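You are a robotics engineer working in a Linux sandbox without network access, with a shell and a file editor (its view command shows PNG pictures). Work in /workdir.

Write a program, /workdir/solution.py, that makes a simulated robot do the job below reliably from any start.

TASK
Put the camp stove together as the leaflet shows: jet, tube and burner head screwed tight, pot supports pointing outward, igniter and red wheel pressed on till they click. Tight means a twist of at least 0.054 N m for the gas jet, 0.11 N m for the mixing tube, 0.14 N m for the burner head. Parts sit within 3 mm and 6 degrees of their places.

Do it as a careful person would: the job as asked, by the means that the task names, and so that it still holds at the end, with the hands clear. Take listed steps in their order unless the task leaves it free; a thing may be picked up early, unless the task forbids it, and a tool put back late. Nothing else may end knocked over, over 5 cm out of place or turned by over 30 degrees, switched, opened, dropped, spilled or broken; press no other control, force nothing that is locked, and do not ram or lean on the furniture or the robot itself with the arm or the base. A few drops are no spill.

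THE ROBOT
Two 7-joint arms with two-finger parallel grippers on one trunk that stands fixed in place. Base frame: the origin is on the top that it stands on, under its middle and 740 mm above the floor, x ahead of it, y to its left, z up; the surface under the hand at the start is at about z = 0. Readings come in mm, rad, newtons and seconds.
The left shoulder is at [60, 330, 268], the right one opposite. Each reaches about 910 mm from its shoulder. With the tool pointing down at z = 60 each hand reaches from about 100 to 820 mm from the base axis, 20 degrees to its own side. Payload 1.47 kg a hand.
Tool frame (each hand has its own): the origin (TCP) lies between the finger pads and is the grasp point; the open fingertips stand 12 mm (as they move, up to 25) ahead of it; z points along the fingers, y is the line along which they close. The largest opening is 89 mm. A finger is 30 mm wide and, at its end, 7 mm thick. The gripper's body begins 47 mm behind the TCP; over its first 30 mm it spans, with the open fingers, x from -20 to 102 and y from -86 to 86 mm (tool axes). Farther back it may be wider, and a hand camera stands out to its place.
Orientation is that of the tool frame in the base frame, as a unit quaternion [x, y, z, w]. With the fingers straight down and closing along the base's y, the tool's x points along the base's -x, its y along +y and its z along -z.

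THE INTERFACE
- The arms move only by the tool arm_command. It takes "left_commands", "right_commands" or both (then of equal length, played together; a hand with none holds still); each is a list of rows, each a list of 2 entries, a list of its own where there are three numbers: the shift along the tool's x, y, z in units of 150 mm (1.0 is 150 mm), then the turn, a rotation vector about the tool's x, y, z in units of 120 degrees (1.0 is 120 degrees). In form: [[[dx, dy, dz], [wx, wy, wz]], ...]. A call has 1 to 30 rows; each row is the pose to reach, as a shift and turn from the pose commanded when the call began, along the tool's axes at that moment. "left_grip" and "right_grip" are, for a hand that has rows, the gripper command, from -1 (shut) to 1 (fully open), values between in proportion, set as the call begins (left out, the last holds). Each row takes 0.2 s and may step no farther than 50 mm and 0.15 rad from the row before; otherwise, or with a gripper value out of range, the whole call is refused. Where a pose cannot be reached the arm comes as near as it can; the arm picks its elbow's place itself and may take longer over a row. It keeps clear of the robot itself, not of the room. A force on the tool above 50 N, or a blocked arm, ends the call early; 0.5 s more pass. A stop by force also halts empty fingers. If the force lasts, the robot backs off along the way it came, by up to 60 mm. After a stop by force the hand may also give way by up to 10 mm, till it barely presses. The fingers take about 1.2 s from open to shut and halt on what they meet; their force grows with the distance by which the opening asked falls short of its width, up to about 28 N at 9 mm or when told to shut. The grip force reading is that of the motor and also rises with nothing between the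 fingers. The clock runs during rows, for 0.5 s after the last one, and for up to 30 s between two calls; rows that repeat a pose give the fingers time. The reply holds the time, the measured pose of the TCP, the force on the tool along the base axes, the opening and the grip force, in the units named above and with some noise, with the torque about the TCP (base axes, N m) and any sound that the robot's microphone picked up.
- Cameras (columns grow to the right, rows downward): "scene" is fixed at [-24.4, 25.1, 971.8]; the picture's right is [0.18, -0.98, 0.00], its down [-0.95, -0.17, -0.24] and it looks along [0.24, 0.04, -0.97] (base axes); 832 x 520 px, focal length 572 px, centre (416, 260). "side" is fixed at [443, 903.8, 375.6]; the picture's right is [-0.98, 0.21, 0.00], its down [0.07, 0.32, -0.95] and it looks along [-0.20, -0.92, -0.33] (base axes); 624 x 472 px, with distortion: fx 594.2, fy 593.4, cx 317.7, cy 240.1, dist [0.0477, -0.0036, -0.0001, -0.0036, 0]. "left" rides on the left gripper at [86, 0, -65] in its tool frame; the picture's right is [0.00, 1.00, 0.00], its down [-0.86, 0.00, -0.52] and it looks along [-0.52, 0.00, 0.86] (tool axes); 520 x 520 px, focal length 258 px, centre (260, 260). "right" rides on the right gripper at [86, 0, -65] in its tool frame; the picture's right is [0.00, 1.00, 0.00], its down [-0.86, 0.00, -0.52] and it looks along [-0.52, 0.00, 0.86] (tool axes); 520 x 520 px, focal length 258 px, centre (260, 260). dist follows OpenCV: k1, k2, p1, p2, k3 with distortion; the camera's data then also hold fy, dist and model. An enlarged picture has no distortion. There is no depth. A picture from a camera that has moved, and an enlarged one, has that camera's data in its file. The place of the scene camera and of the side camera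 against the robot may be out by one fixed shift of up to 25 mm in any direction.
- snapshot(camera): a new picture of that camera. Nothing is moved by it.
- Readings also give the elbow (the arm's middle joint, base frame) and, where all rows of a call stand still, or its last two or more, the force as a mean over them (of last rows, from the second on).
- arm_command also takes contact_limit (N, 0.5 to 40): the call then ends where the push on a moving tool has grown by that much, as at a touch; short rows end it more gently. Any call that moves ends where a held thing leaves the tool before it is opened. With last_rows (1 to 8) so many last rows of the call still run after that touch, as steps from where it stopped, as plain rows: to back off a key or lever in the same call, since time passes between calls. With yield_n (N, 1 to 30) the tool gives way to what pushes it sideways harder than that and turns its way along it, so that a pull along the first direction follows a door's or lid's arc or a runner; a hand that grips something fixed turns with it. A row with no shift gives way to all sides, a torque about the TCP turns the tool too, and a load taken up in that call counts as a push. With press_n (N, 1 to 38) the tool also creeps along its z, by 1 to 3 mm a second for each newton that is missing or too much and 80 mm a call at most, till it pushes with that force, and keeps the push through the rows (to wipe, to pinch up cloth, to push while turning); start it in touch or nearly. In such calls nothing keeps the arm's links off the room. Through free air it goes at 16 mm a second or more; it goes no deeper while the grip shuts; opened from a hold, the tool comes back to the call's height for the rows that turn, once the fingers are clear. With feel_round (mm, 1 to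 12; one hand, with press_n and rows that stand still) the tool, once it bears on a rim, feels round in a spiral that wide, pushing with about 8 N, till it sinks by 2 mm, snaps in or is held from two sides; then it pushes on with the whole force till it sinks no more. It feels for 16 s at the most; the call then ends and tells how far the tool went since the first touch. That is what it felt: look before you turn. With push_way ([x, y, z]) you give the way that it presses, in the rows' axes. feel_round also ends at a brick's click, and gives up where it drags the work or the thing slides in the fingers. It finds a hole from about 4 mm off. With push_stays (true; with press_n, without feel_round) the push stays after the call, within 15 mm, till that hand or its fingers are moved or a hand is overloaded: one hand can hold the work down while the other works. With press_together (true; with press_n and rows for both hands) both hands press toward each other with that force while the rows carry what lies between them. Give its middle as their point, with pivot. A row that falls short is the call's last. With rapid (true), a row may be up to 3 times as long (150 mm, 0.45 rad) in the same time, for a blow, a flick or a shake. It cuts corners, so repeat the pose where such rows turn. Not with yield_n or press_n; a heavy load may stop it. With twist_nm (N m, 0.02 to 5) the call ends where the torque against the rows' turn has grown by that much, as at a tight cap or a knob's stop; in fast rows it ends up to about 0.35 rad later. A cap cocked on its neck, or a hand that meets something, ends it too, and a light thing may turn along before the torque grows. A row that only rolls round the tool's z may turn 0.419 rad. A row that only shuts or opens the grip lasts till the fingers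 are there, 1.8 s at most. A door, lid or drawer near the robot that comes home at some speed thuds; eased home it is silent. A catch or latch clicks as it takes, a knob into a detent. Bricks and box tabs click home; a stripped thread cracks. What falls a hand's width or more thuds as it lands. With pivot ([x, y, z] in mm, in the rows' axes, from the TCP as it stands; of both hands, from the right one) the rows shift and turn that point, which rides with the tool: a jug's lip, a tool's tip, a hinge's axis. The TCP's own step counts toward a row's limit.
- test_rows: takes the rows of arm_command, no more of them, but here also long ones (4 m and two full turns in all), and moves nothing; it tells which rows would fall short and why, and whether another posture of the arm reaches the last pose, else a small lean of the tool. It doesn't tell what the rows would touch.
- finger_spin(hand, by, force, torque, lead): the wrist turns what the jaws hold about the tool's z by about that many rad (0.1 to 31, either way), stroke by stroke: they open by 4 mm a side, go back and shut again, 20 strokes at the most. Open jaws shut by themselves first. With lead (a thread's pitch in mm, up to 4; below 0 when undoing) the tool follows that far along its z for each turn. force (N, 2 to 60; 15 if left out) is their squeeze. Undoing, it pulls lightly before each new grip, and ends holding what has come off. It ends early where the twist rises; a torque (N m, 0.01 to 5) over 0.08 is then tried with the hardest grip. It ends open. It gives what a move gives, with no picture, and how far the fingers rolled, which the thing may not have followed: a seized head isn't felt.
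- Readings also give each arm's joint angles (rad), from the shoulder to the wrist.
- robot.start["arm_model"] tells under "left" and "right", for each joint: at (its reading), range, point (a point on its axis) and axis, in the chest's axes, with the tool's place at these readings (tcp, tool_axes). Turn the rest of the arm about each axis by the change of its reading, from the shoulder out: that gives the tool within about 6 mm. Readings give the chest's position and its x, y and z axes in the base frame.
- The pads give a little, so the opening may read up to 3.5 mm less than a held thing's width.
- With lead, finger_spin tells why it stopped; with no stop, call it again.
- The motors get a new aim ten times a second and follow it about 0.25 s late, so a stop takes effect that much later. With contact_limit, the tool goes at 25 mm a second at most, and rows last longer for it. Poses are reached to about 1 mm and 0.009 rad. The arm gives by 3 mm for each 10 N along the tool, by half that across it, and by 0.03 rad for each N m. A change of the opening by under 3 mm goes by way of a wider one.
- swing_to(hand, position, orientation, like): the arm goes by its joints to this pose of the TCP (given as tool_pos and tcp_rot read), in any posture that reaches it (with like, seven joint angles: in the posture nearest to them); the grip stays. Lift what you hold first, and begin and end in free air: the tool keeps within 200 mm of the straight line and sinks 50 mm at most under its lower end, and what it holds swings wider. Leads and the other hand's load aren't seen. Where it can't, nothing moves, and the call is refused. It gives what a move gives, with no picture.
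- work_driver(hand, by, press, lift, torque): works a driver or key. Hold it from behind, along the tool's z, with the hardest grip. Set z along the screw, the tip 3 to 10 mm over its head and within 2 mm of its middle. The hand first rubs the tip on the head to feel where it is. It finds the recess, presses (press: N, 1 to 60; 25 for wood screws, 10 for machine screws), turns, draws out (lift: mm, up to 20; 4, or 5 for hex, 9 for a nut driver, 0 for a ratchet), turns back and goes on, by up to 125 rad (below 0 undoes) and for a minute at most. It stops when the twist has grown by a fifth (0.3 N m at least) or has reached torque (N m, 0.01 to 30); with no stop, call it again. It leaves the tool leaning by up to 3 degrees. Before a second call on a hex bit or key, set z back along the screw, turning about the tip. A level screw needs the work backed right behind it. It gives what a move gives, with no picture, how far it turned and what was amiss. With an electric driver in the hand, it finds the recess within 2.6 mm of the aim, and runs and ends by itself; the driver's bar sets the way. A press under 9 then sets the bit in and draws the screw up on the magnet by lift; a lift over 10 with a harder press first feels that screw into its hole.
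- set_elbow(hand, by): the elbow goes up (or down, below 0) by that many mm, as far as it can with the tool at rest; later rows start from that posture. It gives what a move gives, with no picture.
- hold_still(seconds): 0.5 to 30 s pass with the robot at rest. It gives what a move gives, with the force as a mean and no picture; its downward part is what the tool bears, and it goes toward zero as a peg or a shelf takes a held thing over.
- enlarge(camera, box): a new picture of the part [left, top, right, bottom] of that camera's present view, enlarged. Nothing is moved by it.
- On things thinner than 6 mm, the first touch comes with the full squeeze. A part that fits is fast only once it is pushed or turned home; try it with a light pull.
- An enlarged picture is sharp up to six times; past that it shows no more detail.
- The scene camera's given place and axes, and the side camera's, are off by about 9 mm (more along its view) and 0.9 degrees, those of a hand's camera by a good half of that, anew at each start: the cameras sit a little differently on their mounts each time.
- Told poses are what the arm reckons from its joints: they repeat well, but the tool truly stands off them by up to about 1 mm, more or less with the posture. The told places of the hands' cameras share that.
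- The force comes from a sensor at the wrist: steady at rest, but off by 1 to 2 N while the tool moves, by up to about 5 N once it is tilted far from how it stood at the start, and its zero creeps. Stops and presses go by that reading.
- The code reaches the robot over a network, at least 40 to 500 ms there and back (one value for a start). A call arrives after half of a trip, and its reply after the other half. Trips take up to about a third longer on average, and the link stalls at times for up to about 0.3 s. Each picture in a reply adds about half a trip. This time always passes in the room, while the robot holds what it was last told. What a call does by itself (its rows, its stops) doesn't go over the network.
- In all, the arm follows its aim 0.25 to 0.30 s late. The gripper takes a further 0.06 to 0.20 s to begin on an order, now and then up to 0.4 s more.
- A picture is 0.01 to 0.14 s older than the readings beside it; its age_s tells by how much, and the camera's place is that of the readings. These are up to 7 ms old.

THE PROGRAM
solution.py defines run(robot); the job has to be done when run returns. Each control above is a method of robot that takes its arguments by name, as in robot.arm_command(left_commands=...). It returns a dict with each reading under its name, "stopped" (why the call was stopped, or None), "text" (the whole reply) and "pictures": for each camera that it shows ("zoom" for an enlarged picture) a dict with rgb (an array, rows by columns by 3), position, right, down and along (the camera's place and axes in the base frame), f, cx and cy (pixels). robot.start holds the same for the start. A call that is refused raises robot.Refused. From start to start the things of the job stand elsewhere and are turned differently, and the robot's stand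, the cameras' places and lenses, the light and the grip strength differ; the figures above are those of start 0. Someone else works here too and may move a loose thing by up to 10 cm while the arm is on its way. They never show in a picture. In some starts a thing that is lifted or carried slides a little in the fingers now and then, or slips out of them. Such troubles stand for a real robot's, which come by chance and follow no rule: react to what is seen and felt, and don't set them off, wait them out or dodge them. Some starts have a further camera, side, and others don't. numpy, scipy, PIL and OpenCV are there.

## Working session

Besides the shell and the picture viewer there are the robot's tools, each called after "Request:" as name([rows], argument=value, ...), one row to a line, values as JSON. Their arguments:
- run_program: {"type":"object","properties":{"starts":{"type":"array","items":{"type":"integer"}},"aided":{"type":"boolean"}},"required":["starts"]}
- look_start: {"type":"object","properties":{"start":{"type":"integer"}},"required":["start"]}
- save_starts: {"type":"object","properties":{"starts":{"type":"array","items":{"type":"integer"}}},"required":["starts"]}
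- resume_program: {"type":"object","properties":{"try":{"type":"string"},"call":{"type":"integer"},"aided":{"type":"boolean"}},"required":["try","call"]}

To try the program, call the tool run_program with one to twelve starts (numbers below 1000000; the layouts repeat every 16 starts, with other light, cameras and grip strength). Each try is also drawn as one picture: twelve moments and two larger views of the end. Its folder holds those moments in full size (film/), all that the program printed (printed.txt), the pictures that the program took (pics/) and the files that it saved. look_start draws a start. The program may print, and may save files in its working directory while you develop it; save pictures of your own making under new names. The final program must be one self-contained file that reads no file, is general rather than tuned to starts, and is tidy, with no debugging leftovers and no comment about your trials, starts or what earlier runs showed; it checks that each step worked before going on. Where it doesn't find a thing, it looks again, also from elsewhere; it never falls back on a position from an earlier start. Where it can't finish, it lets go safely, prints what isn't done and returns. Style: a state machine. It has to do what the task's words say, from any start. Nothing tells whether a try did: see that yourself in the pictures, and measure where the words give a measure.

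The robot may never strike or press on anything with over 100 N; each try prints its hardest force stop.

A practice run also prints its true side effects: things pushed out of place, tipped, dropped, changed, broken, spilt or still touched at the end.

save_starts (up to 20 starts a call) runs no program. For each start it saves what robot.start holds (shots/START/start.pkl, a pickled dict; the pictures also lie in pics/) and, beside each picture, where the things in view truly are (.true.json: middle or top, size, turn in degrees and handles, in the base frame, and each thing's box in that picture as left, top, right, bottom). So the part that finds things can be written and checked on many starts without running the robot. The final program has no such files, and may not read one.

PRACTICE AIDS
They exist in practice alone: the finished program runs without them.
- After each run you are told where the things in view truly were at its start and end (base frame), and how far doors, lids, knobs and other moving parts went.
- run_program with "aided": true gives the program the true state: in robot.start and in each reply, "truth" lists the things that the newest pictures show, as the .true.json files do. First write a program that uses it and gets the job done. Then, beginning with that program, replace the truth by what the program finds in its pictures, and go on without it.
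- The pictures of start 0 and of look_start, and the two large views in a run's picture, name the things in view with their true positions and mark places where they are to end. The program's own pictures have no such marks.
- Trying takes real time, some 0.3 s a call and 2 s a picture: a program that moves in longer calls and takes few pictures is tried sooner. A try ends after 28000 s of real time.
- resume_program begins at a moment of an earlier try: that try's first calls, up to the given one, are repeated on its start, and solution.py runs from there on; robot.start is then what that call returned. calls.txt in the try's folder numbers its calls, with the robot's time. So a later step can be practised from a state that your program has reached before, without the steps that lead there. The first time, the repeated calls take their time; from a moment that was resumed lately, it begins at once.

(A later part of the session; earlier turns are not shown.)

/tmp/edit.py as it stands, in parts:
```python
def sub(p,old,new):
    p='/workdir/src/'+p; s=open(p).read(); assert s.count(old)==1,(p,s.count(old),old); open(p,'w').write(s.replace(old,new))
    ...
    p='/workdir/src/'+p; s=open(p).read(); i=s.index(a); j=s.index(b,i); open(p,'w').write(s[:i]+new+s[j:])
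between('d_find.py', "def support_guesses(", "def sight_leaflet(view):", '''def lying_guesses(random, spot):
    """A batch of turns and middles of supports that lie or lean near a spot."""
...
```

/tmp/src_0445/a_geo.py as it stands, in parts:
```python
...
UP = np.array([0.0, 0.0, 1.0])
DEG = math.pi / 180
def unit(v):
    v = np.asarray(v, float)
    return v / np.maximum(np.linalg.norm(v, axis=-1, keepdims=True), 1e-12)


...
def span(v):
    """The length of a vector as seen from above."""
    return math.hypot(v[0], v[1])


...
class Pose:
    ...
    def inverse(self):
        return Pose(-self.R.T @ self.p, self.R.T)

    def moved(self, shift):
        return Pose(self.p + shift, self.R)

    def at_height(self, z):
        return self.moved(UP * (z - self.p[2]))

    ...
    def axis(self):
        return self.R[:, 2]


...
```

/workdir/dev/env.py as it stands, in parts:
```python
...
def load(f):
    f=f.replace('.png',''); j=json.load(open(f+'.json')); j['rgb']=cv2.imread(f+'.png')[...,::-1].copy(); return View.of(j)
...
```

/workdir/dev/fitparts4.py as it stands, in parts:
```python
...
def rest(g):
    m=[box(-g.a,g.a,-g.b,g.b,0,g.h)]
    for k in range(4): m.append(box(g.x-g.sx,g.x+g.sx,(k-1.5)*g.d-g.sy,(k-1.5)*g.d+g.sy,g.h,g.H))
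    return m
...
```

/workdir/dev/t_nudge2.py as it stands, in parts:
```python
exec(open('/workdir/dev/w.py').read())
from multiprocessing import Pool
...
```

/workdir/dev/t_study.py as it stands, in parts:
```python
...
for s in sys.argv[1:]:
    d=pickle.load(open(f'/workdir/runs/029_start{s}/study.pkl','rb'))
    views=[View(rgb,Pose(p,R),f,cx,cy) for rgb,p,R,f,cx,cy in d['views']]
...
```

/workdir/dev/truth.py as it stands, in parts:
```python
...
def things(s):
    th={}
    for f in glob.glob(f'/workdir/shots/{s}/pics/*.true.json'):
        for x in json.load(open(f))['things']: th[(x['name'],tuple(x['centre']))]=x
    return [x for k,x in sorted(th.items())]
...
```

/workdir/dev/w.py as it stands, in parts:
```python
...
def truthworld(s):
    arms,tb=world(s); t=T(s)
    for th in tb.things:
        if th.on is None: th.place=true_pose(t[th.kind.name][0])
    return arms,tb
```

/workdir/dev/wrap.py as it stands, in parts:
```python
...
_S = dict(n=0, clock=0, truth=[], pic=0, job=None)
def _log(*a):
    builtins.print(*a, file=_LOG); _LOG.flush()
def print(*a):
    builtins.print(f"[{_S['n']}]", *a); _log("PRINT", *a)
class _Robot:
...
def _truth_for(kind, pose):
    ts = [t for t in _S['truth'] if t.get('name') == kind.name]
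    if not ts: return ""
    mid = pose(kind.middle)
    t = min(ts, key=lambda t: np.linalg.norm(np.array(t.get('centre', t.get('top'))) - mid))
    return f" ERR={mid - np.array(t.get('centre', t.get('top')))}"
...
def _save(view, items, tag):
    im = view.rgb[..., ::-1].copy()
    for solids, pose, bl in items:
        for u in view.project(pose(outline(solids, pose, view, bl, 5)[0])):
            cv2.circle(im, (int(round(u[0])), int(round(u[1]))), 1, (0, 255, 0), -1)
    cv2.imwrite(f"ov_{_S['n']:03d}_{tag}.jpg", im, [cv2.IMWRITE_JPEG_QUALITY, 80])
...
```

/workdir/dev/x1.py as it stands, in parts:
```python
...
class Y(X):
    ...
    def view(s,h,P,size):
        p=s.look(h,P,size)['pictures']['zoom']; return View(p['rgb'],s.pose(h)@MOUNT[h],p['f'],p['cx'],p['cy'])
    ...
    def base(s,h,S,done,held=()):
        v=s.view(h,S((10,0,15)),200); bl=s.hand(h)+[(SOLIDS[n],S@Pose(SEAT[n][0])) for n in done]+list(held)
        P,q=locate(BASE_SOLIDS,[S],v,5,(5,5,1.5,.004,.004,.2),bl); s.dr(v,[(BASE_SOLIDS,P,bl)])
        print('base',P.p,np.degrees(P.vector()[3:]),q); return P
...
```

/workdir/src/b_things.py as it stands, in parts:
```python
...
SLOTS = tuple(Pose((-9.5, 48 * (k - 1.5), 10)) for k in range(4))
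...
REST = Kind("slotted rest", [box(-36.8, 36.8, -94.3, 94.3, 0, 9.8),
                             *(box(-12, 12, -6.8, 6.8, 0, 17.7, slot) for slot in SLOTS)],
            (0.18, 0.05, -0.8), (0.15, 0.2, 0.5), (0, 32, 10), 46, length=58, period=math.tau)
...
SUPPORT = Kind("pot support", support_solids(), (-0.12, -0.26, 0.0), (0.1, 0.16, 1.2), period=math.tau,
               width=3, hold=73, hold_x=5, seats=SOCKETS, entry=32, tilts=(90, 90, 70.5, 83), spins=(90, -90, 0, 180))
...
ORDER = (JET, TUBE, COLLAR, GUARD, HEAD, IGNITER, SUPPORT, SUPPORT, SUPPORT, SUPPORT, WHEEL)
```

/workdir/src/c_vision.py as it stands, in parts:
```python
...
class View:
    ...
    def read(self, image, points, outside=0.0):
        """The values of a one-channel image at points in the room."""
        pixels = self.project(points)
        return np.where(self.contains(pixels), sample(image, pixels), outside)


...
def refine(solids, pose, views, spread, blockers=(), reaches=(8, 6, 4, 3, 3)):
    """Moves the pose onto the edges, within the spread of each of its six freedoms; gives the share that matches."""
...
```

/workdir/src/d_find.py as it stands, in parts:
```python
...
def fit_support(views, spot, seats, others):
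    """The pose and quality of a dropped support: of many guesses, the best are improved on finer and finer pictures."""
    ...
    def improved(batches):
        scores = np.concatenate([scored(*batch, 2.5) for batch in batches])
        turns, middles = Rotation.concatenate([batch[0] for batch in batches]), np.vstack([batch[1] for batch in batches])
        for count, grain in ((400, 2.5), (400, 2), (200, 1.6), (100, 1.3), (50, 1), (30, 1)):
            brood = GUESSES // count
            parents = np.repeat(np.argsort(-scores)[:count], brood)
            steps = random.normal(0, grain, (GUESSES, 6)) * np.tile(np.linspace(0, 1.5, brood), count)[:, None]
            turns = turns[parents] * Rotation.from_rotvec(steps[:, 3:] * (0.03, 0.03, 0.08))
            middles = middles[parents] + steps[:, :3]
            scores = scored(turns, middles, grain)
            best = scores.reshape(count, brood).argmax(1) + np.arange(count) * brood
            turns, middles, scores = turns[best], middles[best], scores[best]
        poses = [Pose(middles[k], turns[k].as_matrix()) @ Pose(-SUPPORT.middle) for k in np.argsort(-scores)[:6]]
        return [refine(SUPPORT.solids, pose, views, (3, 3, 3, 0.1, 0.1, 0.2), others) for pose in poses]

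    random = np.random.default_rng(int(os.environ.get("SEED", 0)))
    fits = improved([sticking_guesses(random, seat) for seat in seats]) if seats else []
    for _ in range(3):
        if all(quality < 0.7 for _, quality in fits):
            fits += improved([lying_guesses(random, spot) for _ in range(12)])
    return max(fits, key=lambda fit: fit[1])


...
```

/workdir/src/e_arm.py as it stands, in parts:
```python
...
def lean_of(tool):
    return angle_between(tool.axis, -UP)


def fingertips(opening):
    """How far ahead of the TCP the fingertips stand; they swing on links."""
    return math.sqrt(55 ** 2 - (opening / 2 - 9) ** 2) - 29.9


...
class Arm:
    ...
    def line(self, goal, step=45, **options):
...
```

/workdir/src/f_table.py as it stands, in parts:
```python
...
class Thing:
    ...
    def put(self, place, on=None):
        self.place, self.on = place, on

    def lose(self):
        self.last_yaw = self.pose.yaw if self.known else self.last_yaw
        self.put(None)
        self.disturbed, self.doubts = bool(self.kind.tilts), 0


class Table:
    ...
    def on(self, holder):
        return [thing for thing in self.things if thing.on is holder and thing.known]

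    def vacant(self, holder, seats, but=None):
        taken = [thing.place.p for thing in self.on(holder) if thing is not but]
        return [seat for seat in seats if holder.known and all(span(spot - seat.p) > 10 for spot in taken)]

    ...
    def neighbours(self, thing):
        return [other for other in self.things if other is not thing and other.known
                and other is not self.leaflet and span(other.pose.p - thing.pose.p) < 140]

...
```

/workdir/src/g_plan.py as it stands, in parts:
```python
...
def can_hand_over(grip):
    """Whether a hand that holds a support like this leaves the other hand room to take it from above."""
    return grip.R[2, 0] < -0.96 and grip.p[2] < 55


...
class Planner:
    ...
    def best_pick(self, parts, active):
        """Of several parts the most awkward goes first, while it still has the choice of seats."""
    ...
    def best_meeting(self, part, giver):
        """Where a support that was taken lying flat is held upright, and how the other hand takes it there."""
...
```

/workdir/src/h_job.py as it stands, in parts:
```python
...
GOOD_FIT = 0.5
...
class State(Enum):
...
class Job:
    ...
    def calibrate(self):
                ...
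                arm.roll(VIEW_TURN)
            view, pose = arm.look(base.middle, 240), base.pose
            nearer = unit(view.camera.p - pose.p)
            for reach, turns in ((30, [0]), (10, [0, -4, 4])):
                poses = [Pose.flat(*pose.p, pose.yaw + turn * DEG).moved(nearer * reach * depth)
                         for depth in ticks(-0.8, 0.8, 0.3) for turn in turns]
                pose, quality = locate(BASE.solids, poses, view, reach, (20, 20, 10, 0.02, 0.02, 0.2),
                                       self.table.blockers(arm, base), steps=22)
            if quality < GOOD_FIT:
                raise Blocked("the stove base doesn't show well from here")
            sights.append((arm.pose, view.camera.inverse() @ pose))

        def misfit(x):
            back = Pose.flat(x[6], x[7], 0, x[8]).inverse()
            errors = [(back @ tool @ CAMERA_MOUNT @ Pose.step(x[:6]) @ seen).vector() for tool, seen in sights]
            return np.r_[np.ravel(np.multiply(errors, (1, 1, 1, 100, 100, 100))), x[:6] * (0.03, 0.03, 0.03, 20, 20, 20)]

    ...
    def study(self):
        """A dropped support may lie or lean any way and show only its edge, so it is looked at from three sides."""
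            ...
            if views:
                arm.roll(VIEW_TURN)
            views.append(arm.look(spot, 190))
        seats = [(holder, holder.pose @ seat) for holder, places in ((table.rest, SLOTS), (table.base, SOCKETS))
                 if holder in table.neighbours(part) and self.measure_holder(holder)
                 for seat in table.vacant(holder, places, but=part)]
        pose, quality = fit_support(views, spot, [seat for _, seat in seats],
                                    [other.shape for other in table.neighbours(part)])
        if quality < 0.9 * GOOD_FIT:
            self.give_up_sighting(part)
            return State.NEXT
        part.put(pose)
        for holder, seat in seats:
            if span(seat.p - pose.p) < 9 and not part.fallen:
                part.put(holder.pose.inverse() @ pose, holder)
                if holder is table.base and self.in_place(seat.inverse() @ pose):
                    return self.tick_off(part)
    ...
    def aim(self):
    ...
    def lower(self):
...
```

View /tmp/m.png

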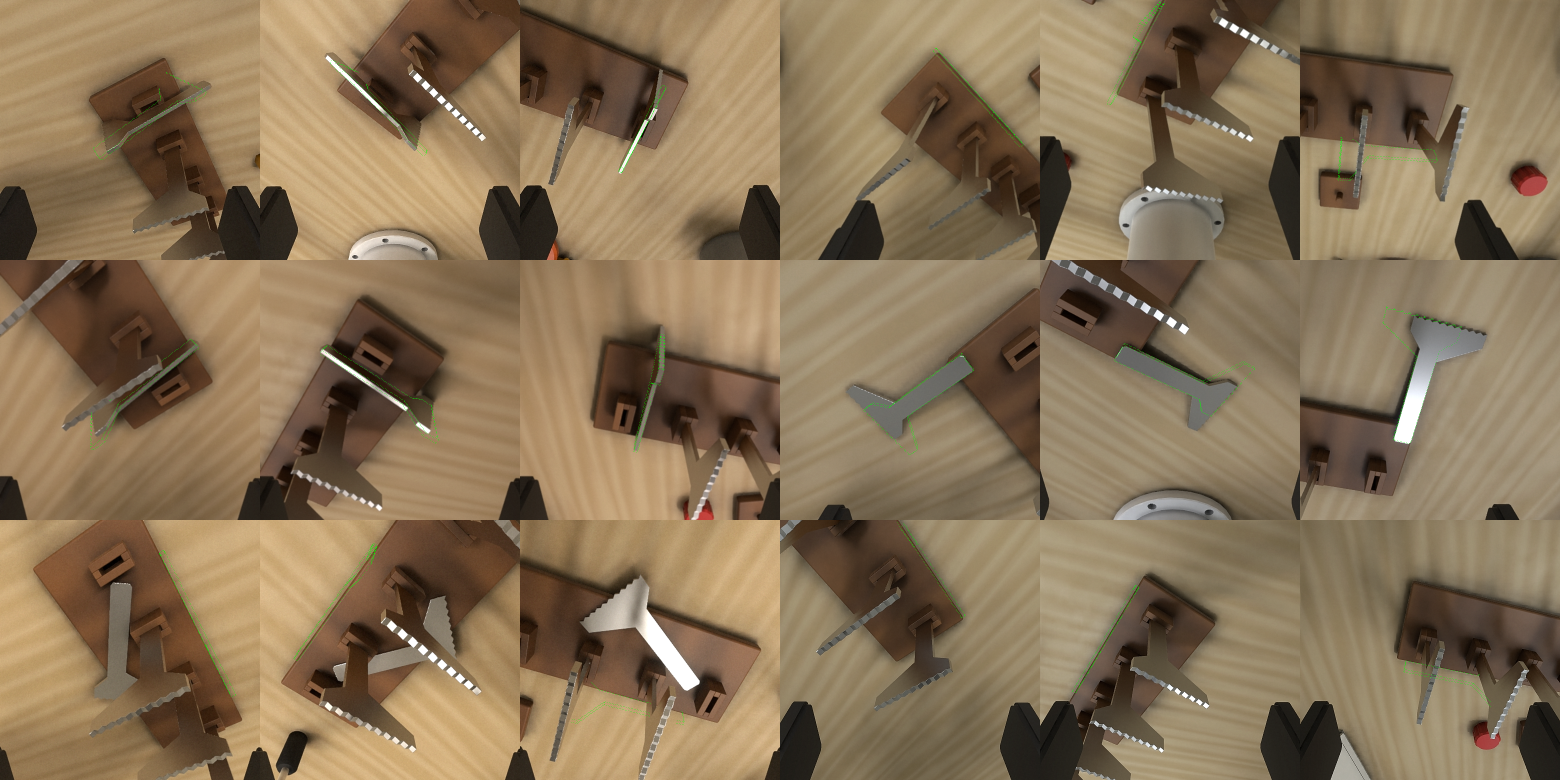

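```bash
cd /workdir; export OMP_NUM_THREADS=1 OPENBLAS_NUM_THREADS=1; cat /tmp/e.py - > /tmp/edit.py <<'EOF'
sub('d_find.py', '''        return [refine(SUPPORT.solids, pose, views, (3, 3, 3, 0.1, 0.1, 0.2), others) for pose in poses]

    random = np.random.default_rng(int(os.environ.get("SEED", 0)))
''', '''        return [judged(refine(SUPPORT.solids, pose, views, (3, 3, 3, 0.1, 0.1, 0.2), others)[0]) for pose in poses]

    def judged(pose):
        """Seen edge-on, any straight line looks like a support, so such a view counts for little."""
        shares = [refine(SUPPORT.solids, pose, [view], (0.5, 0.5, 0.5, 0, 0, 0), others, (3,))[1] for view in views]
        faces = [0.05 + abs(unit(view.camera.p - pose.p) @ pose.R[:, 1]) for view in views]
        return pose, np.average(shares, weights=faces)

    random = np.random.default_rng(0)
''')
sub('d_find.py', "if all(quality < 0.7 for _, quality in fits):", "if all(quality < 0.65 for _, quality in fits):")
EOF
python3 /tmp/edit.py
cat > dev/t_study2.py <<'EOF'
exec(open('/workdir/dev/w.py').read())
for s in sys.argv[1:]:
    d=pickle.load(open(f'/workdir/runs/029_start{s}/study.pkl','rb'))
    views=[View(rgb,Pose(p,R),f,cx,cy) for rgb,p,R,f,cx,cy in d['views']]
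    arms,tb=truthworld(int(s)%16); part=tb.things[d['me']]; spot=d['point']
    for th,t in zip(tb.things,d['things']):
        if t and th.kind in (REST,): th.place=Pose(t[1],t[2])
    for th,t in zip(tb.things,d['things']):
        if t and th.kind is SUPPORT: th.put(tb.rest.pose.inverse()@Pose(t[1],t[2]),tb.rest)
    tb.rest.place=refine(REST.solids,tb.rest.pose,views,(5,5,0,0,0,0.1),[x.shape for x in tb.on(tb.rest) if x is not part],(20,14,8,6,4,3))[0]
    others=[o.shape for o in tb.neighbours(part)]
    seats=[tb.rest.pose@x for x in tb.vacant(tb.rest,SLOTS,but=part)]
    pose,q=fit_support(views,spot,seats,others)
    fp=fit_support(views,spot,[x for x in seats if span(x.p-pose.p)>10],others+[(SUPPORT.solids,pose)])[1] if s in ('60','32','33') else 0
    part.put(pose); part.disturbed=True
    pl=Planner(tb); out=f"{s} q={q:.2f} fp={fp:.2f} pitch={math.degrees(math.asin(pose.axis[2])):.0f} ny={pose.R[2,1]:.2f}"
    for alone in (0,1):
        if alone:
            for x in tb.on(tb.rest): x.put(None)
        t=time.time(); pk=pl.best_pick([part],arms[1]); t=time.time()-t
        if pk:
            g=pose.inverse()@pk.tool
            out+=f" | {pk.arm.side} cost={pk.cost:.0f} w={pk.width} play={pk.play} h={g((0,0,fingertips(pk.width)))[2]:.0f} lean={lean_of(pk.tool)/DEG:.0f} rel={math.degrees(math.asin(g.axis[2])):.0f} ho={can_hand_over(g)} push={bool(pk.push)} t={t:.1f}"
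            if can_hand_over(g) and not pk.push and alone:
                part.put(g.inverse(),pk.arm)
                try: giving,grip=pl.best_meeting(part,pk.arm); out+=f" meet={giving.p}"
                except Blocked as e: out+=str(e)
                part.put(pose)
        else: out+=" | none"
    print(out,flush=True)
EOF
(python3 dev/t_study2.py 37 38 44 32 35 40 & python3 dev/t_study2.py 33 43 53 54 60 57; wait)
```

```text
37 q=0.91 fp=0.00 pitch=13 ny=-0.00 | right cost=9 w=3 play=14 h=8 lean=13 rel=0 ho=True push=False t=0.2 | right cost=7 w=3 play=14 h=8 lean=13 rel=0 ho=True push=False t=0.1 meet=[300.   -19.59 288.  ]
33 q=0.92 fp=0.39 pitch=80 ny=0.00 | right cost=16 w=3 play=14 h=73 lean=7 rel=-73 ho=False push=False t=0.1 | right cost=14 w=3 play=14 h=73 lean=7 rel=-73 ho=False push=False t=0.1
43 q=0.86 fp=0.00 pitch=1 ny=-0.00 | right cost=31 w=3 play=14 h=-1 lean=13 rel=12 ho=True push=False t=0.2 | right cost=18 w=3 play=14 h=16 lean=1 rel=-0 ho=True push=False t=0.2 meet=[300.   -19.59 296.  ]
38 q=0.86 fp=0.00 pitch=11 ny=0.00 | right cost=17 w=3 play=14 h=0 lean=11 rel=0 ho=True push=False t=0.3 | right cost=16 w=3 play=14 h=0 lean=11 rel=0 ho=True push=False t=0.3 meet=[300.   -19.59 280.  ]
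53 q=0.79 fp=0.00 pitch=-7 ny=-0.99 | right cost=27 w=14 play=14 h=8 lean=7 rel=0 ho=True push=False t=0.1 | right cost=19 w=14 play=14 h=15 lean=5 rel=12 ho=True push=False t=0.1 meet=[360.   -22.01 290.26]
44 q=0.93 fp=0.00 pitch=13 ny=-0.00 | right cost=28 w=3 play=14 h=0 lean=13 rel=-0 ho=True push=False t=0.2 | right cost=24 w=3 play=14 h=0 lean=13 rel=-0 ho=True push=False t=0.2 meet=[300.   -22.59 280.  ]
54 q=0.81 fp=0.00 pitch=0 ny=-1.00 | right cost=30 w=14 play=14 h=8 lean=0 rel=-0 ho=True push=False t=0.2 | right cost=28 w=14 play=14 h=8 lean=0 rel=-0 ho=True push=False t=0.2 meet=[300.   -20.06 288.  ]
32 q=0.81 fp=0.40 pitch=-0 ny=1.00 | none | right cost=84 w=53 play=14 h=96 lean=12 rel=-12 ho=False push=False t=2.7
35 q=0.69 fp=0.00 pitch=-15 ny=0.97 | right cost=100 w=4 play=0 h=-18 lean=28 rel=10 ho=False push=True t=0.9 | right cost=84 w=14 play=14 h=-11 lean=9 rel=24 ho=False push=False t=0.8
40 q=0.94 fp=0.00 pitch=84 ny=-0.07 | right cost=17 w=3 play=14 h=73 lean=13 rel=-73 ho=False push=False t=0.1 | right cost=15 w=3 play=14 h=73 lean=13 rel=-73 ho=False push=False t=0.1
Traceback (most recent call last):
  File "/workdir/dev/t_study2.py", line 23, in <module>
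    out+=f" | {pk.arm.side} cost={pk.cost:.0f} w={pk.width} play={pk.play} h={g((0,0,fingertips(pk.width)))[2]:.0f} lean={lean_of(pk.tool)/DEG:.0f} rel={math.degrees(math.asin(g.axis[2])):.0f} ho={can_hand_over(g)} push={bool(pk.push)} t={t:.1f}"
                                                                                                                                                                      ~~~~~~~~~^^^^^^^^^^^
ValueError: math domain error
```

```bash
cd /workdir; export OMP_NUM_THREADS=1 OPENBLAS_NUM_THREADS=1; cat /tmp/e.py - > /tmp/edit.py <<'EOF'
sub('h_job.py', "if quality < 0.9 * GOOD_FIT:", "if quality < GOOD_FIT:")
EOF
python3 /tmp/edit.py
cat > dev/x6.py <<'EOF'


def run(robot):
    job = _S['job'] = Job(_Robot(robot))
    rng = np.random.default_rng(int(abs(robot.start["left_tool_pos"][0]) * 10) + 1)
    try:
        state = State.SURVEY
        while state is not State.APPROACH:
            state = getattr(job, state.name.lower())()
        for t in job.table.things:
            if t.kind in ORDER and t.kind is not SUPPORT: t.done = True
        while state is not State.CARRY:
            state = getattr(job, state.name.lower())()
        arm, part = job.arm, job.part
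        rise = rng.uniform(10, 115); side = rng.uniform(0, 25) * (rng.random() < 0.7)
        print(f"drop from {30 + rise:.0f} aside {side:.0f}")
        way = unit((job.table.base.pose.p - arm.aim.p) * (1, 1, 0))
        arm.line(arm.aim.moved(UP * rise + way * side))
        with suppress(Blocked, Lost): arm.line(arm.aim.moved(UP * 30 + way * side), step=10, opening=10)
        job.last_seen = arm.aim.at_height(0).p
        arm.load = None; arm.squeezing = False; part.lose()
        job.survey = job.recover
        tick = job.tick_off
        job.tick_off = lambda p: State.DONE if tick(p) and p is part else State.NEXT
        job.run()
    except Exception:
        _log(_tb.format_exc()); builtins.print(_tb.format_exc())
    builtins.print("clock", job.robot.last["clock"], "calls", _S['n'])
_S['limit']=270
EOF
cat >> dev/wrap.py <<'EOF'
_fit_support = fit_support
def fit_support(views, spot, seats, others):
    pose, q = _fit_support(views, spot, seats, others)
    _log(f"   [{_S['n']}] fit pot STUDY q={q:.2f} mid={pose(SUPPORT.middle)} pitch={math.degrees(math.asin(np.clip(pose.axis[2],-1,1))):.0f} ny={pose.R[2,1]:.2f}{_truth_for(SUPPORT, pose)}")
    _save(views[1], [(SUPPORT.solids, pose, others)], "study")
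    return pose, q
EOF
./build.sh dev dev/x6.py; cp -r src /tmp/src_0500
```

```text
2431 solution.py
```

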